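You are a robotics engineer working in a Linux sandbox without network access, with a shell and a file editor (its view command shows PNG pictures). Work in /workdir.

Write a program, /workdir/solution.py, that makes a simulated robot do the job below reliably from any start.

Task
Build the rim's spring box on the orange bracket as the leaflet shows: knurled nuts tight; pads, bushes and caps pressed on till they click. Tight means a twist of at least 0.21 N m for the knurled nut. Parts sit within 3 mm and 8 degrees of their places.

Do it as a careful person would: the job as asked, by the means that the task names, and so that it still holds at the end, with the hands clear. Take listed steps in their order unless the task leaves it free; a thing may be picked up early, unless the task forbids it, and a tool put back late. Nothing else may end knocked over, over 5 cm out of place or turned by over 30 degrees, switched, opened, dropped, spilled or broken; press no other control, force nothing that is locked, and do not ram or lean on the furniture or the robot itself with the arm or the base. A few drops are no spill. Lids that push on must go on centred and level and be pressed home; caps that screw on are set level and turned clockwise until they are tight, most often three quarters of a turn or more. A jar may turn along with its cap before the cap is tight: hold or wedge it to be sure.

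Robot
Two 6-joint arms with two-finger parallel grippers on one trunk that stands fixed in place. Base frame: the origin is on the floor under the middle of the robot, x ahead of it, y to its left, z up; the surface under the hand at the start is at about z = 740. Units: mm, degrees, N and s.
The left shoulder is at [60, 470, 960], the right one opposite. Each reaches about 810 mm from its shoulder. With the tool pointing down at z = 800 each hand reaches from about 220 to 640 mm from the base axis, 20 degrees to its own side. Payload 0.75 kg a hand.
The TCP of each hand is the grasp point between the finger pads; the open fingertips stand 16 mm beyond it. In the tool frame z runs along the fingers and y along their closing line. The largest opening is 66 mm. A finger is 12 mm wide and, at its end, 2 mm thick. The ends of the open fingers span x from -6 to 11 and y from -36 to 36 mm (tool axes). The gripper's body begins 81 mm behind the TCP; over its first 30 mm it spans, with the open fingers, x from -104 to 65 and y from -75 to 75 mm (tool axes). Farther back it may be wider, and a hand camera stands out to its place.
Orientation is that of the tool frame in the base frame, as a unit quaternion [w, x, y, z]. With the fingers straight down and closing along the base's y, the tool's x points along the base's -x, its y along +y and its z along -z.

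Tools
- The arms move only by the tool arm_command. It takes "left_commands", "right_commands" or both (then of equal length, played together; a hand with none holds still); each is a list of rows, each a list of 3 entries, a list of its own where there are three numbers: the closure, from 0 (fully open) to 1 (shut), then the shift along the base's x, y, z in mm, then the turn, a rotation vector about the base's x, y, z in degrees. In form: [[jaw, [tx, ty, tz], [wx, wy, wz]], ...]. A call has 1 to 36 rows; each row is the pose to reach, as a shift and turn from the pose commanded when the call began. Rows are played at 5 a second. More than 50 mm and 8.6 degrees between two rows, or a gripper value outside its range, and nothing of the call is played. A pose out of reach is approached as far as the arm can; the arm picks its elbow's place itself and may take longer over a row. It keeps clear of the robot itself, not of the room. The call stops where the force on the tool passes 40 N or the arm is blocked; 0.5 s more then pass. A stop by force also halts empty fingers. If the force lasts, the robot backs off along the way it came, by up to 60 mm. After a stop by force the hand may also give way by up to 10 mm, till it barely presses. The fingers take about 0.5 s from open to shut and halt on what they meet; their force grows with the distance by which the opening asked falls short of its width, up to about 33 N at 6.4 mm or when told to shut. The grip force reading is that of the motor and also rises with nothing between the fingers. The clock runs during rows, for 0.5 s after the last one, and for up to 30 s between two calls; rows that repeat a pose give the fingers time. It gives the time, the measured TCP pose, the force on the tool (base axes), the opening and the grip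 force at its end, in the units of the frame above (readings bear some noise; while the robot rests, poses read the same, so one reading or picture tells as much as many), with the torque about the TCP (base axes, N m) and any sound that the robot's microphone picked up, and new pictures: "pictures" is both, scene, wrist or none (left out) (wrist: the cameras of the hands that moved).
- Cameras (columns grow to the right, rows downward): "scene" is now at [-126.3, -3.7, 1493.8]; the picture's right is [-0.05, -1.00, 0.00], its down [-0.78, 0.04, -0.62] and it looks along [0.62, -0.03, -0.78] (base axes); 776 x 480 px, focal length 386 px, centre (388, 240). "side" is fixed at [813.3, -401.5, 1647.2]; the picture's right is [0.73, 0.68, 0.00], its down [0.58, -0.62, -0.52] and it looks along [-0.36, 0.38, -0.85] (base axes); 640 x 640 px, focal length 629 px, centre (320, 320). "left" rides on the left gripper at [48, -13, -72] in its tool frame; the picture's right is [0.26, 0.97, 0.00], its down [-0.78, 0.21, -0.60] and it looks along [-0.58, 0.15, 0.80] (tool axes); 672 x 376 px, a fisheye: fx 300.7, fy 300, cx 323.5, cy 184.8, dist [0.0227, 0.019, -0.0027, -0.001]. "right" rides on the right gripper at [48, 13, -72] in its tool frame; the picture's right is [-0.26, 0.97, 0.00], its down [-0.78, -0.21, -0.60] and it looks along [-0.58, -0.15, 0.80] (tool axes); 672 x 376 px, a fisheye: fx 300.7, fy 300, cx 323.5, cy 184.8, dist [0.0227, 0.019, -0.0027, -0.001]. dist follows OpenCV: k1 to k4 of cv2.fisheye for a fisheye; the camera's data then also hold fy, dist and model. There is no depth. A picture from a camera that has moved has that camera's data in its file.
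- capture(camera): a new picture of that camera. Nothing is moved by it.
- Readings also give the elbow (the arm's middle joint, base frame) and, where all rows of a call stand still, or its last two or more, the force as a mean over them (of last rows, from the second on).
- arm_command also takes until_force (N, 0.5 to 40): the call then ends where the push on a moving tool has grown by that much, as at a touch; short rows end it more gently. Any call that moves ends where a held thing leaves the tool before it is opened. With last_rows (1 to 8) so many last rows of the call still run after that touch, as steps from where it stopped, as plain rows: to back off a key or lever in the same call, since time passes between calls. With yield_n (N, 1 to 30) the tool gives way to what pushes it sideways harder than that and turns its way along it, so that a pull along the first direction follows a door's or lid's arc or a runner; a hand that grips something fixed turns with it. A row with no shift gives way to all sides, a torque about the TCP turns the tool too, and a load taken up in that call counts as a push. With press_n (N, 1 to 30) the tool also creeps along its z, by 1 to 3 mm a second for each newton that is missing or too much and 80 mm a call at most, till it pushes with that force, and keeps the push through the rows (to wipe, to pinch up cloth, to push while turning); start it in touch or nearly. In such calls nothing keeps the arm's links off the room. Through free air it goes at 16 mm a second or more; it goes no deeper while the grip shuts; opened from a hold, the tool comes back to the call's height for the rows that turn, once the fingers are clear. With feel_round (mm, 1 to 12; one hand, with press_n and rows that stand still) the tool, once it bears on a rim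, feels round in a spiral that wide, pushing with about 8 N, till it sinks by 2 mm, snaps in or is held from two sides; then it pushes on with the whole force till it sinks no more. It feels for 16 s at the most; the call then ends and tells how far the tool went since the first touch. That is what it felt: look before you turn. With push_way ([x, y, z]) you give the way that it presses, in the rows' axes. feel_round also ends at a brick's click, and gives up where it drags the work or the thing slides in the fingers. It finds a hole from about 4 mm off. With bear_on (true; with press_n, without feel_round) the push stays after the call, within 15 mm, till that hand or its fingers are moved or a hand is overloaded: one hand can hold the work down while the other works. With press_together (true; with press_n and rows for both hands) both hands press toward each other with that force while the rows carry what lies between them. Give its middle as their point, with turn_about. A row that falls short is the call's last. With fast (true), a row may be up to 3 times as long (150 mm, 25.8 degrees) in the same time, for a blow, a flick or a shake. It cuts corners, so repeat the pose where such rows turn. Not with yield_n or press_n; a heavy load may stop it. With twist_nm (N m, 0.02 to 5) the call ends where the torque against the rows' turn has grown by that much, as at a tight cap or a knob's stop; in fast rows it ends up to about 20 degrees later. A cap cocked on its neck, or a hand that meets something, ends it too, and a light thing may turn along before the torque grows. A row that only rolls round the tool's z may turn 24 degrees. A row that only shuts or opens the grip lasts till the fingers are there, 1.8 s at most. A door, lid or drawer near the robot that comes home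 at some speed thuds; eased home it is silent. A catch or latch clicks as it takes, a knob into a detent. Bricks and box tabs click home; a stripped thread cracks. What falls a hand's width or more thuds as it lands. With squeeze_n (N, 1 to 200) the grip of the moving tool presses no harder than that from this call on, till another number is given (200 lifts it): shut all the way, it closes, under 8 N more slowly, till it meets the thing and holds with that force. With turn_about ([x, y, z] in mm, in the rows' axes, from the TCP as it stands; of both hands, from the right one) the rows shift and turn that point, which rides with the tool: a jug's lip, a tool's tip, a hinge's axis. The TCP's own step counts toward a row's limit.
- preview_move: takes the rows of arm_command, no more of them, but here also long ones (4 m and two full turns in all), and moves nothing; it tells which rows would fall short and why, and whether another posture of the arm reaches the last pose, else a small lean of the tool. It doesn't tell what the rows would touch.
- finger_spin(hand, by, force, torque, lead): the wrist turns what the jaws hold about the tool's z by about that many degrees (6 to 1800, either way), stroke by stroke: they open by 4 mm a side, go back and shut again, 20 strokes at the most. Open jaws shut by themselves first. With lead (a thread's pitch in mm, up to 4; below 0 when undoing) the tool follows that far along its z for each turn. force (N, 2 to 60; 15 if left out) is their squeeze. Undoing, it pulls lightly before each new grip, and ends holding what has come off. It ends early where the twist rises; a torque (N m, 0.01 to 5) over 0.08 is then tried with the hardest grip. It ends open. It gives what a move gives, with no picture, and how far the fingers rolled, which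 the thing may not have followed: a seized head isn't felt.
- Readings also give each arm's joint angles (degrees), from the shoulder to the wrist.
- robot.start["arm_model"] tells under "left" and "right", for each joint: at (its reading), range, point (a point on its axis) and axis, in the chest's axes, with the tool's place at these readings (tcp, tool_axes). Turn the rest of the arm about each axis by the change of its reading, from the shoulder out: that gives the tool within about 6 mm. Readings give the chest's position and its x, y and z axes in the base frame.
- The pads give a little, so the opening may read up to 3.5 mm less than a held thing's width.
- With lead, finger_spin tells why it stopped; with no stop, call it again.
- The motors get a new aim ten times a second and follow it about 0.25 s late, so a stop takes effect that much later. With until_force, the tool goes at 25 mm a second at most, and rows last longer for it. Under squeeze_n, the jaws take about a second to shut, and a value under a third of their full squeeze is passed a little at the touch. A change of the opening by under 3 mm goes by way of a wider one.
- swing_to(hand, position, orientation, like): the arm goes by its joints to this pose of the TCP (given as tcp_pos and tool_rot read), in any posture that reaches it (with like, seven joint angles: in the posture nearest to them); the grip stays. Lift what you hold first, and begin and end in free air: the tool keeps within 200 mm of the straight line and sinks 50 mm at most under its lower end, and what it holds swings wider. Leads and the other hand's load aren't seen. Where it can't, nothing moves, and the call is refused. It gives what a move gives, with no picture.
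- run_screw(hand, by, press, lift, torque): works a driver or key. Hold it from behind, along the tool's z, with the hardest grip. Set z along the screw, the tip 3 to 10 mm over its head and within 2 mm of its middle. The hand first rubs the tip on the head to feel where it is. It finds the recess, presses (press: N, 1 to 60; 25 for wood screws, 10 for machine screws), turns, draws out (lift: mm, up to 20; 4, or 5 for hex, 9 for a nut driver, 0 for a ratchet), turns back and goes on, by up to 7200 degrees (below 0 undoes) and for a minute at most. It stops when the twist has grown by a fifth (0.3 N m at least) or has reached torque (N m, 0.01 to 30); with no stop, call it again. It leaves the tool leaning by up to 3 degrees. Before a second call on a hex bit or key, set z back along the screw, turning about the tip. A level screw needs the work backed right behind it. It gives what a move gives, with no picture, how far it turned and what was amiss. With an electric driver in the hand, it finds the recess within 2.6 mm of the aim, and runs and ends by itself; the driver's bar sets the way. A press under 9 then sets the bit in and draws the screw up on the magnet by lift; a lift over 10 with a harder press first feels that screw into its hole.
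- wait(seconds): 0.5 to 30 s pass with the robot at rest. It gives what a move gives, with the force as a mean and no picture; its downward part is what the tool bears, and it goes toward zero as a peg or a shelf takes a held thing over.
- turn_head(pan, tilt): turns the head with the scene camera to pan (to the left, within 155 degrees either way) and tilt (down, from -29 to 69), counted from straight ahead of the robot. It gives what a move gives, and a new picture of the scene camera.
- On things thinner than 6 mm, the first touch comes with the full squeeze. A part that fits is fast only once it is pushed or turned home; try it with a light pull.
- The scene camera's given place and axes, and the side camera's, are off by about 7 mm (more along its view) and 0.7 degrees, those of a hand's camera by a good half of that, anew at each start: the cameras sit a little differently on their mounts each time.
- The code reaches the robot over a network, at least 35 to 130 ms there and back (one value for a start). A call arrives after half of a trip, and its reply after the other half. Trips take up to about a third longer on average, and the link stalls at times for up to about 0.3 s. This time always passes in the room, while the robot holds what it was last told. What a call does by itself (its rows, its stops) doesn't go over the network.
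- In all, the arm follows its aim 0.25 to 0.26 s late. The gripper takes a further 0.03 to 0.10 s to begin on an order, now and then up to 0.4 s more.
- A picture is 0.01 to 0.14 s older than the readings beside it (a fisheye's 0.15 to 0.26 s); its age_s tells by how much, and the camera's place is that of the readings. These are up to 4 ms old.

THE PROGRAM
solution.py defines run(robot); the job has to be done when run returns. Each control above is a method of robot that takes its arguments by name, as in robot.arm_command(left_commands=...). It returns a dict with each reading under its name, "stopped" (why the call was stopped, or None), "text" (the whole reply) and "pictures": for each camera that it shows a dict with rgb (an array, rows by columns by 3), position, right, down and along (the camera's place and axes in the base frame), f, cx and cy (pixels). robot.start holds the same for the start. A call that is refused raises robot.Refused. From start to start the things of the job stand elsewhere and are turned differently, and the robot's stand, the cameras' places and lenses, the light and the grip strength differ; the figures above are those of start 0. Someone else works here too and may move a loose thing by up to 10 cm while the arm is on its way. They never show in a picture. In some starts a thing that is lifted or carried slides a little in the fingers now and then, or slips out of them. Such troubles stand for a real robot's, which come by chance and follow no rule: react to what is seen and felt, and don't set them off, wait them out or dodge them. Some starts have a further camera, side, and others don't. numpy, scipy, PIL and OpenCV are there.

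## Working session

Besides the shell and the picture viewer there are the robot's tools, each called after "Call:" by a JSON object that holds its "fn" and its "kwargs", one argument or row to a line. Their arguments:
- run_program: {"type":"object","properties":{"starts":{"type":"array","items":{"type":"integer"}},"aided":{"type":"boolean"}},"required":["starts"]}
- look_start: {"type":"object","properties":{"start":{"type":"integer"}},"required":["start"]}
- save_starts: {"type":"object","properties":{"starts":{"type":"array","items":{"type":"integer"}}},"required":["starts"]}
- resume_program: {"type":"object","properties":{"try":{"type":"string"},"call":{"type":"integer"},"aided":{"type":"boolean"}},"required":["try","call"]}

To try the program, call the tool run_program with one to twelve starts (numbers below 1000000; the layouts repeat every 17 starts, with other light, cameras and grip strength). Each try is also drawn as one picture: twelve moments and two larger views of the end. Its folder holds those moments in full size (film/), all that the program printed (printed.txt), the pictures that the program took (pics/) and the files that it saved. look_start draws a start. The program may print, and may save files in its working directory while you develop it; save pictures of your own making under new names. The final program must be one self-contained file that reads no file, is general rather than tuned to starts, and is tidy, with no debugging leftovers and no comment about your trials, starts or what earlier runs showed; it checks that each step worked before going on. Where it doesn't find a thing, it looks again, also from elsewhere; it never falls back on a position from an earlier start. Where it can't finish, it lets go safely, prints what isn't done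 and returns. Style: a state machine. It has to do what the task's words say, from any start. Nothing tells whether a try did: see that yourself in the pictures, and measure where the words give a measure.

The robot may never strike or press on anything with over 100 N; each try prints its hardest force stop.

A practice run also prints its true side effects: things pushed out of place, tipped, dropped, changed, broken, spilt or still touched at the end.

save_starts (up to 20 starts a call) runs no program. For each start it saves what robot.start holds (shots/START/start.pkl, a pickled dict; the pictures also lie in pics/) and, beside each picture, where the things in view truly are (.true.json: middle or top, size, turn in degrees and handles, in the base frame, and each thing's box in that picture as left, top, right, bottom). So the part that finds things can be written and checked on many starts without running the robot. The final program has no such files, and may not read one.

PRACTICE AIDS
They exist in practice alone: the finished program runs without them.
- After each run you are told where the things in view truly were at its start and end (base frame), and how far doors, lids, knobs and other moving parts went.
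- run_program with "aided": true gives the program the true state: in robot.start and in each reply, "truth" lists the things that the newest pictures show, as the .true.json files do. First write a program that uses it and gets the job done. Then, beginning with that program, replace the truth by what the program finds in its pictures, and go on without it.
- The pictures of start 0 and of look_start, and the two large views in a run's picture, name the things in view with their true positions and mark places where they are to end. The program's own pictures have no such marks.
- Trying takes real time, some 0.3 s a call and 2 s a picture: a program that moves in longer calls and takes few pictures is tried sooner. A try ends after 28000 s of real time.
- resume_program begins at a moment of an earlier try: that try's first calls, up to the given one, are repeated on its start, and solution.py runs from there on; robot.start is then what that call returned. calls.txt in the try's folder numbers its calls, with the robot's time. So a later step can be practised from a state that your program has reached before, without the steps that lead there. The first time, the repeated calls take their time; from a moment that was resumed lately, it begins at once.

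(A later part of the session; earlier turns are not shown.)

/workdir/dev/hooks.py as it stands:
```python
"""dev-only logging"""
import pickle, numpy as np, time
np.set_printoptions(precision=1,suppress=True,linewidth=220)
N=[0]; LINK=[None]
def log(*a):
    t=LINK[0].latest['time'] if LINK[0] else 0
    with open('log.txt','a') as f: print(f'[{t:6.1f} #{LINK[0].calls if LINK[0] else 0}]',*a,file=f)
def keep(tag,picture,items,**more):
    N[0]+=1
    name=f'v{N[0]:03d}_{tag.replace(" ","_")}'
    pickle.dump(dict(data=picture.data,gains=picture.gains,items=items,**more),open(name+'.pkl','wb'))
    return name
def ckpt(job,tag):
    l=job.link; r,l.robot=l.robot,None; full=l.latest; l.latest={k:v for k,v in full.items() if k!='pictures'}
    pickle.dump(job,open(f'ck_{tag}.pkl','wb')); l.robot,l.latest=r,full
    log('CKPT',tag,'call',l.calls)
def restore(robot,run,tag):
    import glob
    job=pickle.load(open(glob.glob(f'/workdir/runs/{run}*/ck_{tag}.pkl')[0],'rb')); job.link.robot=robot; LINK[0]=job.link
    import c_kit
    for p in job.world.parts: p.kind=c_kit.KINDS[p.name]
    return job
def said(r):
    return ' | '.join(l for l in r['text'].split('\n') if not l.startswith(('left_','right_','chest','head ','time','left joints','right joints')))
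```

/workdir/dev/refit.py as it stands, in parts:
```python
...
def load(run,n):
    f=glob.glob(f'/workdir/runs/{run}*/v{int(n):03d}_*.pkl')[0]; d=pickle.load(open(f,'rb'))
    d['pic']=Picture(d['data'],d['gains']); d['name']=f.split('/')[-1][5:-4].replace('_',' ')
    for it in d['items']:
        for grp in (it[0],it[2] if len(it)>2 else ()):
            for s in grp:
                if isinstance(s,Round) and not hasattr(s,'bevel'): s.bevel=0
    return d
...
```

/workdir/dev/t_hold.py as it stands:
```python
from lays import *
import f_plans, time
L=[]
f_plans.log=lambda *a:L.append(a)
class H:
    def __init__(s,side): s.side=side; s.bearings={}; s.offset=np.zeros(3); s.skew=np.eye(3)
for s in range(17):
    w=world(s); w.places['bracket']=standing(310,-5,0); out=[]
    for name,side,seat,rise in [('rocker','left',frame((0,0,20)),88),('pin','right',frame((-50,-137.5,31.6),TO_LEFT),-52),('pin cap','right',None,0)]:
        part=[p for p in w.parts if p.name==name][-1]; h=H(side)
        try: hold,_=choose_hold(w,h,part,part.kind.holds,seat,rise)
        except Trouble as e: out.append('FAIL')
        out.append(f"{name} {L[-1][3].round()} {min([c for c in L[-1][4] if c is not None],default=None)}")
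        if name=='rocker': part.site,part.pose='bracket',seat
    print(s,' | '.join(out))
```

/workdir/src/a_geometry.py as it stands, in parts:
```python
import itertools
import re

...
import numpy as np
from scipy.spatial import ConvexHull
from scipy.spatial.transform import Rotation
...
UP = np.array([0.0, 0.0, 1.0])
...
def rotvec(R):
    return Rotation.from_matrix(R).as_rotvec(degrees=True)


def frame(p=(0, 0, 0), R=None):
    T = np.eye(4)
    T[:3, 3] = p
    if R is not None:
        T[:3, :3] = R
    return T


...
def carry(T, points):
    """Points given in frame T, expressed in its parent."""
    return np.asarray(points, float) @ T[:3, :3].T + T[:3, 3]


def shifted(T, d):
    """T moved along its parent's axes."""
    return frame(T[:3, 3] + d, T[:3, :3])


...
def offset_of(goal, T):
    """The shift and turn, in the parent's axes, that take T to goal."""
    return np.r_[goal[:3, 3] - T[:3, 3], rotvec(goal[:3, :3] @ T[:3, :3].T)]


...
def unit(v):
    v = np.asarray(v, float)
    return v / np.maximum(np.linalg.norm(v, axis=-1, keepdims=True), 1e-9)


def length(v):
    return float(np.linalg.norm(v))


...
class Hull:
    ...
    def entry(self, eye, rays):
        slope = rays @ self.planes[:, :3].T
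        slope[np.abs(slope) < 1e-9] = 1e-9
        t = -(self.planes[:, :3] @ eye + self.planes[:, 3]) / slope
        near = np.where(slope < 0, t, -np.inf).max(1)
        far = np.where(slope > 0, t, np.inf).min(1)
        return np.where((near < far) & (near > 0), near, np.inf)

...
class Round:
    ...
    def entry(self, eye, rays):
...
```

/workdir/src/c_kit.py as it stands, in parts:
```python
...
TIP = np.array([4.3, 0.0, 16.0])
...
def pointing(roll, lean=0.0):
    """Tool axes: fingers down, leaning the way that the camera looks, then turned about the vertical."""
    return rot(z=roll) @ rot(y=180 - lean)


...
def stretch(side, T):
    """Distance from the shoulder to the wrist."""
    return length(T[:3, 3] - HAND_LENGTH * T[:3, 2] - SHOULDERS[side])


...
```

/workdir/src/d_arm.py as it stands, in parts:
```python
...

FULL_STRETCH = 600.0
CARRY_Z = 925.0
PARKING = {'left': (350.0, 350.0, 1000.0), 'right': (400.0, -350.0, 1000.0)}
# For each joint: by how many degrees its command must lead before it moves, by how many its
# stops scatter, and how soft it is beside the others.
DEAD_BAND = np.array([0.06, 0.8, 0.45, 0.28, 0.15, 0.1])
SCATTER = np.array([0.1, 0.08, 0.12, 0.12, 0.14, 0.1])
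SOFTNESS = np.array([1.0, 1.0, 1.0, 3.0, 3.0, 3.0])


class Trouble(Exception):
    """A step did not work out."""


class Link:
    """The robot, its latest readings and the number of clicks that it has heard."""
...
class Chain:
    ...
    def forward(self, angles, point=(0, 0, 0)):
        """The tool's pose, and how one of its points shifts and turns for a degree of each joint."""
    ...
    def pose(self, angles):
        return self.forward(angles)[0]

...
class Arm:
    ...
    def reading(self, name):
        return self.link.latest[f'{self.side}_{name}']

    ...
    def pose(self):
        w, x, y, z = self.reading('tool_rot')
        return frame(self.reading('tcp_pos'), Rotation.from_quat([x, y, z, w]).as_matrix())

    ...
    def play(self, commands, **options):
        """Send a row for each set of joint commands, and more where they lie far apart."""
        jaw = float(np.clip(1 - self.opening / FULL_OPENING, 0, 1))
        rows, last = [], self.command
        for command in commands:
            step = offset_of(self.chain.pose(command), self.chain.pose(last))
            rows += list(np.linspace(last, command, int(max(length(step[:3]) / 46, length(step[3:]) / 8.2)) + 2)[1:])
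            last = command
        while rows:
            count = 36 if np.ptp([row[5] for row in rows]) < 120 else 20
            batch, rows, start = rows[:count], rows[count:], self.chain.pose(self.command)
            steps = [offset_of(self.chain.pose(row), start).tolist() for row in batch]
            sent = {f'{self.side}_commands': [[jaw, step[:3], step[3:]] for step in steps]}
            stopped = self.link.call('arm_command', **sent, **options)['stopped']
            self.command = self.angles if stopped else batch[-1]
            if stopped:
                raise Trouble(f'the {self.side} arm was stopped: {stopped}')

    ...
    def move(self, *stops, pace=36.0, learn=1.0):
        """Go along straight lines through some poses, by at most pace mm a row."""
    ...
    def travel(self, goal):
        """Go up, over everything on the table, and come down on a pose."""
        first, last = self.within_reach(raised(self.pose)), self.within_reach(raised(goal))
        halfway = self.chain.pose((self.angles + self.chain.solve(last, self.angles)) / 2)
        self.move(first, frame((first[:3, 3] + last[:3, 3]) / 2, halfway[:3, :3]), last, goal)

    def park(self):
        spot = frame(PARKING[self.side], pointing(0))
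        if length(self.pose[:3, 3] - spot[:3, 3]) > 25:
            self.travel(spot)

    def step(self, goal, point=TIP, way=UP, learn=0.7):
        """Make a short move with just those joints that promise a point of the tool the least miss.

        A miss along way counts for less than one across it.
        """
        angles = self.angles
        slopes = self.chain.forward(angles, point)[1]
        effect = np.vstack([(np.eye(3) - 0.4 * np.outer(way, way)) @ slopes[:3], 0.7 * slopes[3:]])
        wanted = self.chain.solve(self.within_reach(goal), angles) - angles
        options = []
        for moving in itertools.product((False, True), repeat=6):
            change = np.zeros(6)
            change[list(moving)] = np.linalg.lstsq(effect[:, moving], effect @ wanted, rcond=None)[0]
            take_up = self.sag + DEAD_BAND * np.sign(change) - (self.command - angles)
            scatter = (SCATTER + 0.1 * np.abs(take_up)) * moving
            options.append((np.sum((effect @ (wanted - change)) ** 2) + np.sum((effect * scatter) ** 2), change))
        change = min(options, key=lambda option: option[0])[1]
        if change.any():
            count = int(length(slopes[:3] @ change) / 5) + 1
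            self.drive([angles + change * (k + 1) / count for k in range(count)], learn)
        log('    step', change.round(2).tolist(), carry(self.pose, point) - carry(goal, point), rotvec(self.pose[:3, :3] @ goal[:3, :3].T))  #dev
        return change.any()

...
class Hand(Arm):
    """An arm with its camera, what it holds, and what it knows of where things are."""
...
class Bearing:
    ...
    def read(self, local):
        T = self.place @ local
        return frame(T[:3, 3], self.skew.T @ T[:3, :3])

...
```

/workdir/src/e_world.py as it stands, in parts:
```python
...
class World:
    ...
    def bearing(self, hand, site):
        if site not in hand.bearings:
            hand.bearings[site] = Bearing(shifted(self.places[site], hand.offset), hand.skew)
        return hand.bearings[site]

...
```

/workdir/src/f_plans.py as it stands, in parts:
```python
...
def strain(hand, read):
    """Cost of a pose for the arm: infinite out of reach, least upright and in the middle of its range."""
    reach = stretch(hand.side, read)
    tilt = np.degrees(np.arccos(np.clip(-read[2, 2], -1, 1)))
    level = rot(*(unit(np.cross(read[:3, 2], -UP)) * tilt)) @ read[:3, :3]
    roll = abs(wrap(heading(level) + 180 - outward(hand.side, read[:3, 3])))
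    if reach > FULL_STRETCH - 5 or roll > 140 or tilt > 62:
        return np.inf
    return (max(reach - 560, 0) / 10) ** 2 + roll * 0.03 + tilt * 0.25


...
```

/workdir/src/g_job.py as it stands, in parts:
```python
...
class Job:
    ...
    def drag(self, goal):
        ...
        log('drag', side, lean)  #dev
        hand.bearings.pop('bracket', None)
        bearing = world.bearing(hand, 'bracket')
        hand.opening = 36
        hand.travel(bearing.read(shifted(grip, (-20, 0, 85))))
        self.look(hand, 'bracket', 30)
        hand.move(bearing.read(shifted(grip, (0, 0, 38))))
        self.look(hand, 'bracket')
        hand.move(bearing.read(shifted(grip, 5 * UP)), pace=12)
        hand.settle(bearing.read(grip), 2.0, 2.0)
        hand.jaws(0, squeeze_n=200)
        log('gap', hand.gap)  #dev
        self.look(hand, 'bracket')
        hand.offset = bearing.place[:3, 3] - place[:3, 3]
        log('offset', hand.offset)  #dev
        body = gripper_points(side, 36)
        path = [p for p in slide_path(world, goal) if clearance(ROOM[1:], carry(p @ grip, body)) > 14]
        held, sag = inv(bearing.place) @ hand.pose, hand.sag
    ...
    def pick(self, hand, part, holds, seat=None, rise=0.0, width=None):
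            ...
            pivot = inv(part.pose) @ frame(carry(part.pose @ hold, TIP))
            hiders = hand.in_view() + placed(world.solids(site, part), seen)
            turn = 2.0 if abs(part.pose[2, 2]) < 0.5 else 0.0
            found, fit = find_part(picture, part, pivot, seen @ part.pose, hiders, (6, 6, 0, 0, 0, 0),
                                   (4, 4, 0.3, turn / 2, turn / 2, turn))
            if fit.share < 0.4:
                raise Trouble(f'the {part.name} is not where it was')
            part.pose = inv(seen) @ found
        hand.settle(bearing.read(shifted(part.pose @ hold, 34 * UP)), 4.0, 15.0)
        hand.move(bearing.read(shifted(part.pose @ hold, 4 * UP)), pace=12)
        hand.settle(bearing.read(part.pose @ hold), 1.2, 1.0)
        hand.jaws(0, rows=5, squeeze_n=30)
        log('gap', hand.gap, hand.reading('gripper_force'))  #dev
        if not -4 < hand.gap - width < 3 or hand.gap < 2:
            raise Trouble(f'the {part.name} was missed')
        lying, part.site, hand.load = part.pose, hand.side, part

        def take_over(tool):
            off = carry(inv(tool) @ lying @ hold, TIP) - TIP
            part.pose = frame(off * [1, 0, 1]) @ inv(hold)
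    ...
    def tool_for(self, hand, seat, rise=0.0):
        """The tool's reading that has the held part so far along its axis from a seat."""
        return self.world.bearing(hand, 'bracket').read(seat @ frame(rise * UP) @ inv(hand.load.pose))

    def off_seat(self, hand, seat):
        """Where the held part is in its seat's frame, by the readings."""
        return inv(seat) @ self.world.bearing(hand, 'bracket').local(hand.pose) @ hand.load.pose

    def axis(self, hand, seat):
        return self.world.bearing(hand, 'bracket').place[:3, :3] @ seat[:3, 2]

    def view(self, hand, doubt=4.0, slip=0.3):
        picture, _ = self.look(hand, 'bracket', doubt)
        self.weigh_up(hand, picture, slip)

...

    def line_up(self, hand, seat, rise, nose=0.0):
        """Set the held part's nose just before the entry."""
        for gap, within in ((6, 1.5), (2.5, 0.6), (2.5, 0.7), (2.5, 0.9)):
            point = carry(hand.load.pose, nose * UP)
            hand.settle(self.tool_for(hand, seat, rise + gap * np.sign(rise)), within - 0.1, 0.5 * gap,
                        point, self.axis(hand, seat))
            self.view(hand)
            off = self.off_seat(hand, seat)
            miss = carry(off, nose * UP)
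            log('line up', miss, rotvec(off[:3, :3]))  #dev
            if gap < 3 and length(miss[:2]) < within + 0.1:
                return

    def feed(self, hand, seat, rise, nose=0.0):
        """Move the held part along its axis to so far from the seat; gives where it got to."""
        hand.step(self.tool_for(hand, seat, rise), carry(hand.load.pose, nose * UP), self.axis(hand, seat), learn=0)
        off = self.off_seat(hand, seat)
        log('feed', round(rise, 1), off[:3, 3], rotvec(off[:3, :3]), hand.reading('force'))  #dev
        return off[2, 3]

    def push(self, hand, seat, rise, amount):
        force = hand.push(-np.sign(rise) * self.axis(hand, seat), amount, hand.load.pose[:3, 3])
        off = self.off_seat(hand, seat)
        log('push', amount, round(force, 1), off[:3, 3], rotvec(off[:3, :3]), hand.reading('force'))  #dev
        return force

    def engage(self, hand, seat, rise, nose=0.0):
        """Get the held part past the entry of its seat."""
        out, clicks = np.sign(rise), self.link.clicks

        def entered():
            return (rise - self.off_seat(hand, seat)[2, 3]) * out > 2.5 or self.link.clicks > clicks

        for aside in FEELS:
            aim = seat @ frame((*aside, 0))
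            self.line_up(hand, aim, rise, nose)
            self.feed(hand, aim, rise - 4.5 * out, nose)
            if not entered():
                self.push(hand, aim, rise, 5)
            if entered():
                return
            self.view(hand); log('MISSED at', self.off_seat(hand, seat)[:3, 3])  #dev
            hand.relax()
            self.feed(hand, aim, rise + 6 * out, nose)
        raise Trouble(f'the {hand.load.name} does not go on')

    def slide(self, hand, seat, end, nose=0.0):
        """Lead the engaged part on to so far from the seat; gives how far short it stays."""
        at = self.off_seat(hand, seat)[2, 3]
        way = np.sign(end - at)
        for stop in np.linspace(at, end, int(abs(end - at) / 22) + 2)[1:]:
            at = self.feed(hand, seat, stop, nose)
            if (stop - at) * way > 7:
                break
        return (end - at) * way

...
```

```bash
cd /workdir && W=150 ./L 015 . "sight|survey|part " | sed 's/\[\([0-9.]*\) #\([0-9]*\)\]/\2/' | head -150
```

```text
0 ==== STEP 0
3 left mount [1.7 2.2 -3.4 0.2 0. -0.2] 0.97 v001_cal
4 right mount [0.7 1. -1.8 -0.3 -0.1 -0.1] 0.95 v002_cal
6 CKPT 1 call 6
6 ==== STEP 1
6 drag left 21
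12 gap 3.7
13 offset [-15.1 -4.7 -0.5]
15 lag [570.4 17.9] [-8.2 -4. -0.2 0. 0. -0.5] sag [0.4 -0.2 0.3 -0. 0.2 0.1]
17 lag [555.1 18.9] [-11.2 -8. -0.2 0. 0. -1.5] sag [0.9 -0.3 0.5 0.2 0.3 -0.2]
19 lag [539.9 19.9] [-11.4 -10.2 0. 0. 0. -2.5] sag [1.4 -0.4 0.8 0.5 0.2 -0.7]
21 lag [524.6 20.9] [-8.1 -9.5 -0.4 0. 0. -2.3] sag [1.9 -0.3 0.6 0.5 0.3 -1.1]
23 lag [509.3 22.] [-5. -6.2 -0.3 0. 0. -1.9] sag [2.2 -0.2 0.5 0.3 0.2 -1.3]
25 lag [494. 23.] [3.1 2.9 -0.6 0. 0. 0.4] sag [2. -0.2 0.6 0.4 0.1 -1.5]
27 lag [478.7 24.] [3.9 4.1 -0.5 0. 0. 1.5] sag [1.8 -0.1 0.5 0.3 0.1 -1.3]
29 lag [463.4 25.] [0.7 2.4 -0.6 0. 0. 0.8] sag [1.7 -0.1 0.7 0.4 0. -1.2]
31 lag [448.1 26.1] [-1.6 0.2 -0.3 0. 0. -0.1] sag [1.7 -0.2 0.9 0.5 -0.1 -1.1]
33 lag [432.8 27.1] [-0.6 -1.1 -0.4 0. 0. -0.5] sag [1.7 -0.1 0.8 0.4 -0.1 -1.2]
35 lag [417.5 28.1] [1.4 1.1 -0.3 0. 0. 0.] sag [1.6 -0. 0.8 0.6 -0.3 -1.5]
37 lag [402.2 29.1] [-2.7 0.6 -0.3 0. 0. -0.4] sag [1.6 -0.1 1.1 0.6 -0.5 -1.5]
39 lag [387. 30.1] [-2.1 -0.5 -0.4 0. 0. -0.2] sag [1.7 -0.1 1.1 0.7 -0.5 -1.4]
41 lag [371.7 31.2] [-1.6 0.2 -0.5 0. 0. -0.4] sag [1.7 -0. 1.2 0.8 -0.6 -1.7]
43 lag [356.4 32.2] [-3.1 0.3 -0.5 0. 0. -0.1] sag [1.8 -0.1 1.5 0.7 -0.8 -1.5]
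45 lag [341.1 33.2] [-0.2 -0.1 -0.8 0. 0. -0.] sag [1.9 0.1 1.3 0.7 -0.7 -1.4]
47 lag [341.1 33.2] [0.6 0.2 -0.4 0. 0. -0.] sag [1.8 0.3 1.2 0.6 -0.7 -1.5]
53 drag left 0
59 step [0.0, 0.68, 0.0, 0.53, -1.17, -0.33] [-0.9 -0.9 0.3] [-0.4 0.1 0.1]
60 gap 3.8
61 offset [-9.2 -5.5 2.6]
63 lag [322.2 30.4] [-9.7 -1.9 0.1 0. 0. -0.8] sag [0.5 -0.1 0.2 0. 0.2 -0.1]
65 lag [304. 33.5] [-7.7 -6.1 -0. 0. 0. -4.2] sag [0.7 -0. 0.1 0.3 0.3 -0.7]
67 lag [285.8 36.5] [-9.7 -4.8 0. 0. 0. -3.3] sag [1.1 0. 0. 0.4 0.5 -1.5]
69 lag [285.8 36.5] [-3.8 -3.2 0.1 0. 0. -2.6] sag [1.2 -0. 0.2 0.5 0.3 -2.7]
75 CKPT 2 call 75
75 ==== STEP 2
77 hold bush tool [0. 0. -12.] [5, 7, 7]
81 step [0.0, 0.56, 0.0, 0.57, -0.61, 0.0] [-0.9 -0.9 -0.8] [-0.4 0.3 0.2]
82 step [0.0, 0.0, 0.0, -0.45, 0.0, 0.0] [0.9 0. -1.1] [-0.2 -0.1 -0.1]
83 step [0.0, 0.0, 0.0, 0.18, 0.19, 0.0] [-0.3 -0.8 -1.2] [-0.3 0.2 0.1]
84 step [0.0, 0.0, 0.0, -0.33, 0.0, 0.11] [0.1 0.5 -1.7] [-0. -0. -0.]
85 step [0.0, 0.0, 0.0, 0.18, 0.0, 0.0] [-2.1 0.6 -1.9] [-0.1 0.5 0.3]
86 step [0.0, 0.0, 0.0, -0.23, -0.54, -0.19] [1.1 0.2 -2.1] [-0.1 -0.4 -0.]
87 step [0.0, 0.0, 0.0, 0.32, 0.23, -0.21] [0.6 -0.4 -2.2] [-0.4 -0.2 0.1]
88 gap 22.0 33.2
88 off [-0.7 0.2 -2.6]
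89 off [-0.8 0.7 -2.1]
90 place [-0. 0. 78.] 8
94 step [-0.87, 4.39, 0.0, 3.41, -3.69, -2.41] [-0.3 1.3 0.9] [0.6 0.7 -0.1]
95 line up [1.1 0.8 10.5] [0.9 -0.4 -0.2]
96 step [0.0, 0.52, 0.0, 0.0, -0.85, 0.15] [-1.1 1.6 -0.7] [0.7 1. -0.]
97 step [0.0, 0.0, 0.0, 0.0, -0.51, 0.0] [1. -0.6 -0.7] [0. 0.5 -0.]
98 step [0.0, 0.0, 0.0, 0.0, 0.26, 0.0] [0.4 -0.8 -0.7] [-0. 0.6 -0.]
99 step [0.0, 0.0, 0.0, 0.0, 0.2, 0.0] [0.2 -0.6 -0.9] [-0. 0.7 -0.]
99 step [0.0, 0.0, 0.0, 0.0, 0.0, 0.0] [0.2 -0.6 -0.9] [-0. 0.7 -0.]
100 line up [-0.5 -0. 5.3] [0.7 0.1 0.]
101 step [0.0, 0.75, 0.0, 0.0, -0.66, 0.0] [-0.1 0.2 1.2] [0.2 0.7 0.]
101 feed -0.5 [0.1 0.2 0.7] [0.7 -0.1 0.1] [-1.0, 1.5, 4.2]
102 SAID heard: snap
102 step [0.0, 0.35, 0.0, 0.0, -0.41, 0.0] [0.1 -0.1 2.2] [0. 0.7 -0.1]
102 feed -2.0 [-0.1 -0.2 0.2] [0.7 0.1 -0.] [-1.1, 2.3, 8.7]
102 short 2.181986302792051
103 clicked True
104 at [-0.1 -0.2 -0. 0.8 -0.7 -0.1]
108 INSPECT bush [0. 0. -0.2 0.2 -0.3 -0.] 0.92
108 CKPT 3 call 108
108 ==== STEP 3
108 hold bush tool [-0.3 -5. -6.] [5, 4, 19, 43]
113 step [0.0, 0.64, 0.0, 0.38, -1.09, 0.0] [-1.5 -0.8 -0.2] [-0.4 -0.3 0.3]
114 step [0.0, 0.0, 0.0, -0.62, -0.24, 0.21] [0.2 -0.3 -0.4] [-0.4 -0.8 0.1]
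115 gap 22.9 32.9
115 off [-0.4 -1.2 -0.9]
116 off [0.1 -0.2 -0.3]
117 place [-2.1 -4.7 -48.] 2
120 step [0.0, 1.25, 0.0, -0.99, -1.92, -0.44] [0. 2. -3.4] [0.8 -1.4 0.]
121 step [0.0, 0.0, -0.68, 0.33, 0.58, 0.0] [0.4 -1.8 -0.5] [0.1 -1.3 0.1]
122 step [0.0, 0.0, 0.0, 0.0, 0.45, -0.13] [0.2 -1.8 1.2] [0.4 -1.2 0.1]
123 step [0.0, 0.0, 0.0, 0.0, 0.43, -0.17] [-1.7 -1.6 0.6] [0.3 -0.7 0.1]
124 step [0.0, 0.0, 0.0, -0.58, 0.15, 0.16] [0.5 1.1 0.8] [1. -1.2 0.]
125 line up [-0.3 0.9 11.] [1.6 -0.2 0.]
126 step [0.0, 0.47, 0.0, 0.28, -0.56, 0.0] [-1.5 -0.9 1.6] [0.5 -0.8 0.3]
127 step [0.0, 0.12, 0.0, -0.43, 0.0, 0.0] [0.7 -1.6 1.4] [0.4 -1.2 0.1]
128 step [0.0, 0.14, 0.0, 0.0, 0.33, 0.0] [0.9 -1.3 1.2] [0.4 -1.4 -0.]
129 step [0.0, 0.12, 0.0, 0.0, 0.3, 0.19] [0.7 1.5 -1.3] [1.2 -1.3 -0.1]
130 step [0.0, 0.0, 0.0, 0.43, -0.25, 0.0] [1.1 0.3 -2.1] [1. -1.4 0.4]
131 step [0.0, 0.0, 0.0, 0.38, 0.0, -0.44] [-0.8 -1. -2.4] [0.6 -0.8 0.4]
132 step [0.0, 0.0, -0.49, -0.3, 0.85, -0.26] [0.9 -0.9 1.8] [1.1 -1.2 0.1]
133 line up [1.5 0.2 8.3] [1.6 -0.3 0.1]
134 step [0.0, 0.23, 0.0, 0.22, 0.0, -0.13] [-0.2 -1.6 -0.4] [0.8 -0.9 0.1]
135 step [0.0, 0.0, 0.0, -0.21, 0.32, 0.0] [1. 0.8 -2.8] [1.4 -1.2 -0.3]
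136 step [0.0, 0.0, -0.54, 0.42, 0.73, 0.18] [0.2 -0.5 -0.6] [1.5 -0.9 0.2]
137 line up [0.6 -0. 5.9] [1.8 0.4 0.3]
138 step [-0.61, 0.66, 0.0, 1.8, -0.55, -1.52] [-0.2 -3.8 4.2] [-0. 0.4 -0.3]
138 feed -0.5 [2.6 -2.7 3.7] [-0.3 0.3 -0.3] [-5.0, 8.8, 8.5]
139 push 5 11.4 [3.4 -2.8 3.4] [-0.3 0.3 -0.3] [-2.8, 4.2, 11.4]
140 MISSED at [2.9 -3.1 3.5]
142 step [0.0, -0.67, 0.0, -0.71, 1.59, 0.63] [-1.2 1. -5.7] [1.2 0.6 -0.5]
142 feed 10 [-1.6 -0.2 4.3] [0.5 1.3 -0.4] [3.8, -6.7, -2.9]
143 step [0.0, -0.54, 0.0, -0.16, 0.0, 0.48] [-2.2 2.9 -5.5] [1.6 0.7 -0.5]
144 step [0.0, -0.54, 0.0, -0.12, -0.45, 0.47] [-0.1 -0.6 -2.] [0.8 0.1 -0.1]
145 line up [0.6 -0.2 7.5] [0.5 0.7 0.]
145 step [0.0, 0.0, 0.0, 0.0, 0.0, 0.0] [0.2 -0.5 1.] [0.8 0.2 -0.]
146 line up [0.7 -0.2 7.8] [0.5 0.7 0.]
146 step [0.0, 0.0, 0.0, 0.0, 0.0, 0.0] [0.3 -0.6 1.3] [0.8 0.2 -0.]
147 line up [0.8 -0.2 8.] [0.5 0.6 0.]
148 step [0.0, 0.0, 0.0, 0.0, 0.18, 0.0] [1.5 -1. 3.2] [0.7 -0.1 0.]
149 step [0.0, 0.0, 0.68, 0.24, -0.62, 0.0] [-1.5 1.4 -1.8] [0.9 0.5 0.3]
150 step [0.0, -0.18, 0.0, 0.0, -0.35, -0.46] [-2.2 0.9 -1.3] [0.7 0.5 -0.2]
151 step [0.0, -0.13, 0.0, -0.4, -0.37, 0.31] [-0.3 1. -1.] [0.8 0.1 0.2]
152 step [0.0, 0.0, 0.0, 0.0, -0.29, -0.21] [-0.1 0.8 -0.5] [0.6 0.1 -0.3]
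153 line up [-0.7 0.3 5.7] [0.4 0.6 -0.3]
154 step [0.0, 0.0, 1.3, 0.0, -2.15, 0.33] [0.3 -0.7 0.9] [-0.3 -0.5 0.3]
154 feed -0.5 [0.7 -0.2 0.4] [0.1 -0.5 0.2] [5.6, -11.2, -2.5]
155 step [0.0, 0.0, 0.47, 0.0, -0.51, -0.23] [0.8 -0.9 2.4] [-0.4 -0.5 0.2]
155 feed -2.0 [1.2 -0.1 0.4] [0. -0.7 0.1] [4.4, -6.5, -0.5]
155 short 2.3602283148523533
156 SAID heard: snap
156 push 5 -1.4 [0.8 0.5 -0.6] [-0. -1. 0.2] [2.7, -3.9, -1.4]
157 clicked True
158 at [0.4 0.1 -0.2 -0. -1.4 0.1]
162 INSPECT bush [0.3 0.1 -0.5 -0.1 0.3 0.] 0.97
162 CKPT 4 call 162
162 ==== STEP 4
162 hold pad tool [0. -15. 0.] [15, 19, 13, 12, 15, 17]
166 step [0.0, 0.76, 0.0, 0.21, -1.78, 0.0] [-0. -0.7 0.2] [-0.4 -0.4 -0.2]
167 gap 21.0 33.2
167 off [0.3 0. -0.4]
168 off [0.2 1.9 -0.4]
169 place [-17.2 -7.7 -131.1] 7
172 step [0.0, 1.2, 0.0, 1.07, -2.92, -2.06] [-1.7 0.4 -0.9] [1.6 0.2 -0.2]
173 step [-0.56, 0.0, 0.0, 1.3, 0.0, -1.44] [1.5 0.3 -0.2] [0.4 0.7 -0.3]
174 step [0.0, 0.0, 0.0, 0.36, 0.23, -0.12] [1. 0.6 -0.7] [0.4 0.7 -0.3]
175 line up [-0.5 0.2 13.3] [-0.8 0. -0.3]
176 step [0.0, 0.35, 0.0, 0.24, -0.28, 0.0] [0.1 0.5 1.9] [0.6 0.7 -0.2]
177 step [0.0, 0.24, 0.0, 0.22, -0.29, -0.23] [-0.8 0.7 -1.3] [0.5 1.3 0.1]
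178 step [0.0, 0.0, 0.0, 0.0, -0.28, -0.47] [0.4 -0.3 -1.3] [0.2 1. 0.1]
179 step [0.0, 0.0, 0.0, 0.0, 0.0, -0.22] [0.4 -0.3 -1.4] [0.2 1. 0.1]
180 step [0.0, 0.0, 0.0, 0.0, 0.0, -0.22] [0.2 -0.9 -1.4] [-0.2 0.9 -0.6]
181 step [0.0, 0.0, 0.0, -0.17, 0.0, 0.7] [0.2 -0.7 -1.6] [-0.1 1. -0.3]
182 step [0.0, 0.0, 0.0, -0.13, 0.0, 0.28] [0.1 -0.5 -1.8] [0.1 0.9 -0.2]
183 line up [0.1 0.4 8.4] [-0.7 -0.8 -0.2]
184 step [0.0, 0.57, 0.0, 0.0, -0.43, 0.0] [2.6 -1.3 3.6] [-0.2 0.7 0.4]
184 feed 3.5 [-0.7 2.8 7.1] [-0.4 -0.6 0.4] [-4.6, 6.1, 9.1]
185 push 5 14.6 [-0.6 3.1 7.] [-0.4 -0.8 0.7] [0.2, 0.9, 14.6]
186 MISSED at [-0.2 2.8 6.5]
188 step [0.0, -0.86, 0.0, -0.3, 1.48, -0.62] [1.2 -0.3 -1.1] [0.2 1. 0.1]
188 feed 14 [-0.5 1.1 12.9] [-0.9 -0.4 0.2] [1.9, -2.9, -4.0]
189 line up [-1. 1.5 13.5] [-0.7 -0.5 0.2]
190 step [0.0, 0.0, 0.82, 0.64, -0.97, -0.98] [1.4 0.1 0.8] [-0.3 0.8 0.5]
191 step [0.39, 0.0, 0.0, -0.78, 0.0, 0.24] [2.2 2.3 -0.5] [0.1 0.1 -0.]
192 step [0.0, 0.0, 0.0, 0.99, 0.0, -0.49] [-1.1 -1.3 0.5] [-0.7 0.7 0.3]
```

```bash
cd /workdir && W=150 ./L 015 "#192" "sight|survey|part | step " | sed 's/\[\([0-9.]*\) #\([0-9]*\)\]/\2/' | head -90
```

```text
197 line up [-0.8 -1.4 11.1] [-0.3 -0.1 -0.2]
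199 line up [-0.2 0.5 11.7] [0.1 -0.3 0.]
200 feed 3.5 [0.4 1.1 6.3] [0.3 -0.5 0.1] [-0.8, 3.8, 7.2]
201 push 5 2.4 [-0.3 0.2 1.] [-0.1 -0.4 0.4] [1.4, 0.0, 2.4]
202 SAID heard: snap
202 feed -2.0 [-0.2 0.6 -0.7] [0.1 -0.4 0.4] [-0.1, 1.5, 5.0]
202 short 1.336943443017308
203 clicked True
204 at [-0.1 0.2 -1. 0. -0.6 0.2]
208 INSPECT pad [-0. 0.1 -0.1 0.1 0.3 0.] 0.87
208 CKPT 5 call 208
208 ==== STEP 5
208 hold pad tool [0.8 -15. 6.] [29, 19, 14, 13, 16, 19]
213 gap 20.6 33.1
213 off [2.7 0.2 -0.9]
214 off [2.7 1.2 -0.7]
215 place [-22.7 -1.2 -172.6] 8
220 line up [-0.1 0.5 13.] [-0.3 0.8 -0.3]
223 line up [0.1 0.6 11.3] [-0.4 0.7 -0.1]
224 feed 3.5 [-0.2 0.5 4.4] [-0.6 0.7 -0.2] [-1.2, 2.5, 2.5]
225 SAID heard: snap
225 feed -2.0 [-0.1 -0.1 -1.4] [-0.6 0.7 -0.3] [-4.6, 7.6, 5.4]
225 short 0.6289723340831728
226 clicked True
227 at [-0.2 -0.2 -1.6 -0.6 0.5 -0.5]
231 INSPECT pad [-0.1 -0. -0.2 -0.2 0.2 -0.] 0.99
231 CKPT 6 call 231
231 ==== STEP 6
231 drag left 0
241 gap 3.6
242 offset [-12.5 -4.6 2.4]
244 lag [293.3 15.1] [-4.1 -5.4 0.1 0. 0. -4.1] sag [0. 0. -0. 0.2 -0.2 -0.4]
246 lag [297.5 -9.6] [-5.7 -4. 0. 0. 0. -2.1] sag [0.3 0. -0. 0.1 -0.2 -0.9]
248 lag [297.5 -9.6] [-5.8 -3.2 0.1 0. 0. -1.9] sag [0.6 -0. 0. 0. -0.2 -1.5]
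254 CKPT 7 call 254
254 ==== STEP 7
256 hold rocker tool [4.7 -4.7 -89.9] [None, None, 22, 21, 22, 24, 27, 31, 35, 39, 43, 47, 51, 55, 59, 63]
265 gap 4.2 33.1
265 off [-1.4 1.2 0.6]
267 gap 3.9
269 place [0.2 0.3 -90.] 20
270 SAID stops so far: 1, the hardest at 40 N | stopped in row 3 (left hand): the force on the tool passed its limit at 40 N (the readings ar
270 Traceback (most recent call last):
 File "solution.py", line 7, in run
 try: go(robot)
 ~~^^^^^^^
 File "solution.py", line 40, in go
 log('==== STEP',k); STEPS[k](j); ckpt(j,k+1)
 ~~~~~~~~^^^
 File "solution.py", line 36, in <lambda>
 lambda j:bring(j,WORK_SPOT),lambda j:put(j,'left','rocker',(0,0),20,88)]
 ~~~^^^^^^^^^^^^^^^^^^^^^^^^^^^^^^^
 File "solution.py", line 23, in put
 seat=j.carry_to(h,seat,rise)
 File "/workdir/src/g_job.py", line 159, in carry_to
 hand.travel(shifted(self.tool_for(hand, seat, rise + 12 * np.sign(rise)), (15 if known else 30) * UP))
 ~~~~~~~~~~~^^^^^^^^^^^^^^^^^^^^^^^^^^^^^^^^^^^^^^^^^^^^^^^^^^^^^^^^^^^^^^^^^^^^^^^^^^^^^^^^^^^^^^^^^^^
 File "/workdir/src/d_arm.py", line 165, in travel
 self.move(first, frame((first[:3, 3] + last[:3, 3]) / 2, halfway[:3, :3]), last, goal)
 ~~~~~~~~~^^^^^^^^^^^^^^^^^^^^^^^^^^^^^^^^^^^^^^^^^^^^^^^^^^^^^^^^^^^^^^^^^^^^^^^^^^^^^
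 File "/workdir/src/d_arm.py", line 159, in move
 self.drive(path[1:], learn)
 ~~~~~~~~~~^^^^^^^^^^^^^^^^^
 File "/workdir/src/d_arm.py", line 147, in drive
 self.play([taken_up, *commands, commands[-1]])
 ~~~~~~~~~^^^^^^^^^^^^^^^^^^^^^^^^^^^^^^^^^^^^^
 File "/workdir/src/d_arm.py", line 135, in play
 raise Trouble(f'the {self.side} arm was stopped: {stopped}')
d_arm.Trouble: the left arm was stopped: stopped in row 3 (left hand): the force on the tool passed its limit at 40 N (the readings are from after the
```

```bash
cd /workdir && cp solution.py dev/driver2.py && cat > solution.py <<'EOF'
import sys; sys.path.insert(0,'/workdir/src')
from g_job import *
import pickle
def run(robot):
    link=Link(robot); data={}; rng=np.random.default_rng(0)
    H={s:Hand(link,s) for s in SHOULDERS}
    for h in H.values(): h.park()
    h=H['left']; h.travel(frame((350,40,920),pointing(-40,0)))
    def rec(tag): data.setdefault(tag,[]).append((h.command.copy(),np.array(h.reading('joint angles'))[h.chain.used],h.angles,h.pose,h.reading('force')))
    c0=h.command.copy(); E=np.eye(6)
    for i in (0,1,2,3,4):
        h.play([c0-E[i]*2,c0-E[i]*2,c0-E[i],c0,c0]); rec(f'steps{i}')
        for k in range(1,15): h.play([c0+E[i]*0.08*k]); rec(f'steps{i}')
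    W=np.array([0,0,0,1,1,0.]); A=np.array([0.5,-2.2,1.4,1.2,1.0,0]); h.play([c0,c0])
    M={'wfast':(W,[-1.2,0,0]),'wslow':(W,[-1.2,-0.9,-0.6,-0.3,0,0]),'wbig':(W,[-2.5,-2.5,-1.2,0,0]),'wdither':(W,[1,-0.85,0.7,-0.55,0.4,-0.25,0,0]),
       'aslow':(A,[-1.5,-1.5,-1.1,-0.75,-0.35,0,0]),'afast':(A,[-1.5,-1.5,0,0]),'adither':(A*0.8,[1,-0.85,0.7,-0.55,0.4,-0.25,0,0])}
    for name,(v,seq) in M.items():
        for k in range(12):
            c=c0+(v!=0)*rng.uniform(-0.4,0.4,6)
            h.play([c+v*s for s in seq]); rec(name)
    pickle.dump(data,open('data.pkl','wb'))
    for s in (560,575,585,592,598):
        T=frame((0,0,0),pointing(-20,10)); d=np.array([np.cos(-.35),np.sin(-.35),0])
        for up in (0,25,0,25,0):
            dz=165+up; w=SHOULDERS['left']+d*np.sqrt(s*s-190**2)+dz*UP
            try: h.move(frame(w+HAND_LENGTH*T[:3,2],T[:3,:3]),pace=12)
            except Trouble as e: print(e)
            print(s,up,round(stretch('left',h.pose)),h.reading('force'))
EOF
```

```text
(no output)
```

Call:
{"fn": "run_program", "kwargs": {
  "starts": [0]
}}

```text
start 0: the program ran to its end; ended at 266 s after 188 calls; force stops 0; side effects: none; picture: runs/016_start0/film.png
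truly, at the start (base frame, mm): rim bracket middle [587.0, 13.0, 794.0], turned -82.0 degrees; rocker plate middle [647.0, 245.0, 754.0], turned -95.0 degrees; hinge pin middle [671.0, -267.0, 770.0], turned 0.0 degrees; spring cup middle [471.0, 290.0, 757.0], turned -117.0 degrees; coil spring middle [574.0, -196.0, 774.0], turned -99.0 degrees; spring keeper middle [559.0, -295.0, 758.0], turned -99.0 degrees; keeper washer middle [521.0, -188.0, 761.0], turned -99.0 degrees; spring cup middle [448.0, 245.0, 757.0], turned -117.0 degrees; coil spring middle [566.0, -245.0, 774.0], turned -29.0 degrees; spring keeper middle [551.0, -344.0, 758.0], turned -99.0 degrees; keeper washer middle [514.0, -238.0, 761.0], turned -99.0 degrees; pin cap middle [670.0, -147.0, 770.0], turned 0.0 degrees; bump pad middle [447.0, 358.0, 760.0], turned -117.0 degrees; mounting bush middle [402.0, 269.0, 759.0], turned -117.0 degrees; knurled nut middle [507.0, -287.0, 758.0], turned -99.0 degrees; thread cap middle [463.0, -230.0, 759.0], turned -99.0 degrees
truly, at the end (base frame, mm): rim bracket middle [587.0, 13.0, 794.0], turned -82.0 degrees; rocker plate middle [647.0, 245.0, 754.0], turned -95.0 degrees; hinge pin middle [671.0, -267.0, 770.0], turned 0.0 degrees; spring cup middle [471.0, 290.0, 757.0], turned -117.0 degrees; coil spring middle [574.0, -196.0, 774.0], turned -99.0 degrees; spring keeper middle [559.0, -295.0, 758.0], turned -99.0 degrees; keeper washer middle [521.0, -188.0, 761.0], turned -99.0 degrees; spring cup middle [448.0, 245.0, 757.0], turned -117.0 degrees; coil spring middle [566.0, -245.0, 774.0], turned -29.0 degrees; spring keeper middle [551.0, -344.0, 758.0], turned -99.0 degrees; keeper washer middle [514.0, -238.0, 761.0], turned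 -99.0 degrees; pin cap middle [670.0, -147.0, 770.0], turned 0.0 degrees; bump pad middle [447.0, 358.0, 760.0], turned -117.0 degrees; mounting bush middle [402.0, 269.0, 759.0], turned -117.0 degrees; knurled nut middle [507.0, -287.0, 758.0], turned -99.0 degrees; thread cap middle [463.0, -230.0, 759.0], turned -99.0 degrees
560 0 555 [-8.7, 4.6, -1.6]
560 25 560 [0.3, -0.5, -2.9]
560 0 552 [1.2, 0.4, 2.4]
560 25 560 [0.2, -0.1, -3.6]
560 0 551 [1.8, -0.2, 2.3]
575 0 567 [-10.9, 3.7, -1.4]
575 25 576 [-8.0, 3.3, -1.6]
575 0 567 [11.8, -4.0, 1.1]
575 25 574 [-4.2, 1.5, -1.6]
575 0 567 [4.2, -1.7, 1.7]
585 0 578 [-10.4, 4.1, -1.4]
585 25 586 [-11.4, 3.7, -2.2]
585 0 578 [14.2, -4.5, 1.6]
585 25 585 [-9.1, 3.0, -2.3]
585 0 577 [13.5, -5.5, 1.4]
592 0 584 [-11.5, 3.7, -2.5]
592 25 592 [-11.6, 4.0, -2.5]
592 0 585 [14.6, -4.7, 1.0]
592 25 592 [-11.8, 4.8, -3.2]
592 0 584 [14.9, -5.2, 0.9]
598 0 592 [-12.2, 3.6, -2.6]
598 25 597 [-12.0, 3.9, -2.9]
598 0 591 [14.6, -5.3, 1.2]
598 25 598 [-12.4, 4.2, -2.8]
598 0 592 [15.2, -5.8, 0.7]
```

```bash
cd /workdir && cat > /tmp/an.py <<'EOF'
import pickle,numpy as np
np.set_printoptions(precision=2,suppress=True,linewidth=200)
D=pickle.load(open(f'/workdir/runs/016_start0/data.pkl','rb'))
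for i in range(5):
    B=D[f'steps{i}']; print(i,'ik  ',np.array([b[2][i]-B[0][2][i] for b in B])); print('  read',np.array([b[1][i]-B[0][1][i] for b in B]))
    print('  others ptp',np.ptp([b[2] for b in B],0))
for k,B in D.items():
    if k.startswith('steps'): continue
    e=np.array([b[0]-b[2] for b in B]); print(k,'lead',e.mean(0),'sd',e.std(0))
EOF
python3 /tmp/an.py; grep -a "SAID stops" runs/015_start0/log.txt; grep -a -B6 "SAID stops" runs/015_start0/log.txt | head -6 | cut -c1-200
```

```text
0 ik   [ 0.   -0.    0.01  0.11  0.13  0.45  0.5   0.59  0.7   0.72  0.82  0.78  0.79  0.92  0.95]
  read [0.  0.  0.  0.1 0.1 0.4 0.5 0.6 0.7 0.7 0.8 0.8 0.8 0.9 0.9]
  others ptp [0.95 0.07 0.32 0.17 0.53 0.43]
1 ik   [0.   0.02 0.   0.11 0.1  0.11 0.09 0.76 0.76 0.79 0.8  0.83 0.96 0.99 1.  ]
  read [0.  0.  0.  0.1 0.1 0.1 0.1 0.8 0.8 0.8 0.8 0.8 0.9 1.  1.1]
  others ptp [0.07 1.   0.32 0.14 0.65 0.15]
2 ik   [0.   0.03 0.49 0.48 0.85 0.88 0.85 0.84 1.1  1.19 1.17 1.28 1.27 1.25 1.27]
  read [0.  0.  0.4 0.4 0.7 0.7 0.7 0.7 1.1 1.1 1.1 1.  1.  1.  1.1]
  others ptp [0.06 0.31 1.28 0.17 0.55 0.07]
3 ik   [0.   0.16 0.16 0.1  0.68 0.68 0.7  0.7  0.7  0.7  1.   1.   1.   1.03 1.12]
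  read [0.  0.  0.  0.  0.7 0.7 0.7 0.7 0.7 0.7 1.  1.  1.  1.  1. ]
  others ptp [0.09 0.22 0.71 1.12 0.7  0.22]
4 ik   [0.   0.64 0.64 0.67 0.67 0.66 0.65 0.7  0.68 0.68 1.26 1.28 1.29 1.31 1.42]
  read [0.  0.7 0.7 0.7 0.7 0.7 0.7 0.7 0.8 0.8 1.3 1.3 1.4 1.4 1.4]
  others ptp [0.04 0.1  0.31 0.12 1.42 0.08]
wfast lead [ 0.07 -0.26 -0.47 -0.22  0.27  0.1 ] sd [0.02 0.03 0.07 0.15 0.12 0.11]
wslow lead [ 0.1  -0.26 -0.39 -0.15  0.17  0.11] sd [0.02 0.04 0.11 0.13 0.24 0.15]
wbig lead [ 0.11 -0.22 -0.52 -0.18  0.25  0.17] sd [0.02 0.03 0.07 0.14 0.16 0.14]
wdither lead [ 0.09 -0.2  -0.39 -0.34 -0.02  0.13] sd [0.03 0.05 0.12 0.09 0.14 0.11]
aslow lead [ 0.26 -1.4  -0.07 -0.11  0.15  0.13] sd [0.09 0.16 0.28 0.1  0.16 0.16]
afast lead [ 0.27 -1.45  0.07 -0.21  0.06  0.18] sd [0.11 0.21 0.38 0.13 0.3  0.12]
adither lead [ 0.16 -0.23 -0.65 -0.32  0.04  0.24] sd [0.07 0.15 0.22 0.1  0.21 0.1 ]
[ 381.5 #270] SAID stops so far: 1, the hardest at 40 N | stopped in row 3 (left hand): the force on the tool passed its limit at 40 N (the readings are from after the stop); the commanded pose is now the measured one
[ 376.1 #265] gap 4.2 33.1
[ 376.1 #265]   off [-1.4  1.2  0.6]
[ 379.9 #267] gap 3.9
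[ 379.9 #268]   part rocker [ 0.5 -0.4 -0.9 -6.1 -0.3 -0.1] share 0.96 113 v120_rocker
[ 379.9 #269]   part rocker [ 0. -0.  0. -0. -0. -0.] share 0.94 111 v121_rocker
[ 379.9 #269] place [  0.2   0.3 -90. ] 20
```

```bash
cd /workdir
python3 - <<'EOF'
import re
s=open('src/d_arm.py').read()
a=s.index("# For each joint: by how"); b=s.index("class Trouble")
s=s[:a]+'''# For each joint: by how many degrees its command must lead before it moves, by how many it
# may go in a row, and how soft it is beside the others.
DEAD_BAND = np.array([0.08, 0.95, 0.5, 0.2, 0.25, 0.1])
STRIDE = np.array([5.0, 5.0, 7.0, 9.0, 9.0, 9.0])
SOFTNESS = np.array([1.0, 1.0, 1.0, 3.0, 3.0, 3.0])
SHOULDER = np.array([0.0, 1.0, 0.0, 0.0, 0.0, 0.0])
WRIST = np.array([0.0, 0.0, 0.0, 1.0, 1.0, 1.0])


'''+s[b:]
s=s.replace("FULL_STRETCH = 600.0","FULL_STRETCH = 596.0")
s=s.replace('''            rows += list(np.linspace(last, command, int(max(length(step[:3]) / 46, length(step[3:]) / 8.2)) + 2)[1:])
''','''            count = int(max(length(step[:3]) / 46, length(step[3:]) / 8.2, *np.abs(command - last) / STRIDE)) + 1
            rows += list(np.linspace(last, command, count + 1)[1:])
''')
a=s.index("    def step(self"); b=s.index("    def push(self")
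s=s[:a]+'''    def trim(self, goal, point, way):
        """Correct the miss of a point of the tool across a way, with the wrist alone.

        The wrist swings back and comes again, since a small step would not break it loose.
        """
        angles = self.angles
        miss = np.r_[carry(goal, point) - carry(self.pose, point), offset_of(goal, self.pose)[3:]]
        weights = block_diag(np.eye(3) - np.outer(way, way), 0.4 * np.eye(3))
        slopes = self.chain.forward(angles, point)[1] * WRIST
        target = angles + np.linalg.lstsq(weights @ slopes, weights @ miss, rcond=None)[0]
        command = target + self.sag + DEAD_BAND * WRIST
        self.play([command - 1.2 * WRIST, command, command])
        self.sag = self.sag + 0.5 * WRIST * (target - self.angles)

    def settle(self, goal, within, short, point=TIP, way=UP):
        """Bring a point of the tool to its goal, within so many mm across a way and short along it."""
        for attempt in range(9):
            miss = carry(self.pose, point) - carry(goal, point)
            across, along = length(np.cross(miss, way)), abs(miss @ way)
            tilt = length(offset_of(goal, self.pose)[3:])
            log('    settle', miss, round(across, 1), round(miss @ way, 1), 'tilt', round(tilt, 1))  #dev
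            ease = 1 + 0.07 * attempt
            if across > 6 or along > short * ease or tilt > 2.2 * ease:
                self.move(*[shifted(goal, 12 * way)] * bool(miss @ way < 10), goal, pace=5, learn=0.7)
            elif across > within * ease:
                self.trim(goal, point, way)
            else:
                return

    def arc(self, point):
        """The way that a point of the tool rises when the shoulder alone moves."""
        slope = self.chain.forward(self.angles, point)[1][:3] @ SHOULDER
        return unit(slope) * np.sign(slope[2])

    def dip(self, depth, point):
        """Lower a point of the tool by the shoulder alone, the surest way to go a few mm."""
        angles = self.angles
        change = -depth * SHOULDER / (self.chain.forward(angles, point)[1][2] @ SHOULDER)
        rest = angles + self.sag + DEAD_BAND * np.sign(change)
        self.play([rest + change * share for share in (-0.2, 0.33, 0.67, 1, 1)])

'''+s[b:]
s=s.replace("self.play([taken_up, *commands, commands[-1]])","self.play([taken_up, taken_up + 0.3 * (commands[0] - taken_up), *commands, commands[-1]])")
open('src/d_arm.py','w').write(s)
s=open('src/a_geometry.py').read()
s=s.replace("import itertools\n","").replace("from scipy.spatial import ConvexHull","from scipy.linalg import block_diag\nfrom scipy.spatial import ConvexHull")
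open('src/a_geometry.py','w').write(s)
s=open('src/f_plans.py').read()
s=s.replace("FULL_STRETCH - 5","FULL_STRETCH - 3")
open('src/f_plans.py','w').write(s)
s=open('src/g_job.py').read()
a=s.index("    def line_up(self"); b=s.index("    def push(self")
s=s[:a]+'''    def line_up(self, hand, seat, rise, nose=0.0):
        """Set the held part's nose just before the entry, on the line along which it will be fed."""
        for gap, within in ((10, 2.0), (7, 0.6), (7, 0.7), (7, 0.9)):
            point = carry(hand.load.pose, nose * UP)
            way = hand.arc(point) if seat[2, 2] > 0.9 else self.axis(hand, seat) * np.sign(rise)
            hand.settle(shifted(self.tool_for(hand, seat, rise), gap * way), within, 0.45 * gap, point, way)
            self.view(hand)
            point = carry(hand.load.pose, nose * UP)
            miss = carry(hand.pose, point) - carry(self.tool_for(hand, seat, rise), point)
            log('line up', round(length(np.cross(miss, way)), 1), round(miss @ way, 1), rotvec(self.off_seat(hand, seat)[:3, :3]))  #dev
            if length(np.cross(miss, way)) < min(within + 0.2, 0.8) or (within > 0.8 > gap / 10):
                return

    def feed(self, hand, seat, rise):
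        """Move the held part along its axis to so far from the seat; gives where it got to."""
        hand.move(self.tool_for(hand, seat, rise), pace=5, learn=0)
        off = self.off_seat(hand, seat)
        log('feed', round(rise, 1), off[:3, 3], rotvec(off[:3, :3]), hand.reading('force'))  #dev
        return off[2, 3]

'''+s[b:]
s=s.replace('''            self.feed(hand, aim, rise - 4.5 * out, nose)
''','''            if seat[2, 2] > 0.9:
                hand.dip(self.off_seat(hand, seat)[2, 3] - rise + 4, hand.load.pose[:3, 3])
                log('dip', self.off_seat(hand, seat)[:3, 3], hand.reading('force'))  #dev
            else:
                self.feed(hand, aim, rise - 4.5 * out)
''')
s=s.replace("self.feed(hand, aim, rise + 6 * out, nose)","self.feed(hand, aim, rise + 14 * out)")
s=s.replace("def slide(self, hand, seat, end, nose=0.0)","def slide(self, hand, seat, end)").replace("self.feed(hand, seat, stop, nose)","self.feed(hand, seat, stop)")
s=s.replace('''        hand.settle(bearing.read(shifted(part.pose @ hold, 34 * UP)), 4.0, 15.0)
        hand.move(bearing.read(shifted(part.pose @ hold, 4 * UP)), pace=12)
        hand.settle(bearing.read(part.pose @ hold), 1.2, 1.0)
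''','''        hand.move(bearing.read(shifted(part.pose @ hold, 28 * UP)), pace=6)
        hand.move(bearing.read(part.pose @ hold), pace=6, learn=0.7)
        hand.settle(bearing.read(part.pose @ hold), 1.2, 1.4)
''')
s=s.replace('''        hand.move(bearing.read(shifted(grip, 5 * UP)), pace=12)
''','''        hand.move(bearing.read(grip), pace=8)
''')
open('src/g_job.py','w').write(s)
EOF
cp dev/driver2.py solution.py; sed -i "s/^RESUME=None/RESUME=('015_start0',2,2)/" solution.py; cd dev; python3 t_hold.py | grep -c FAIL
```

```text
0
```

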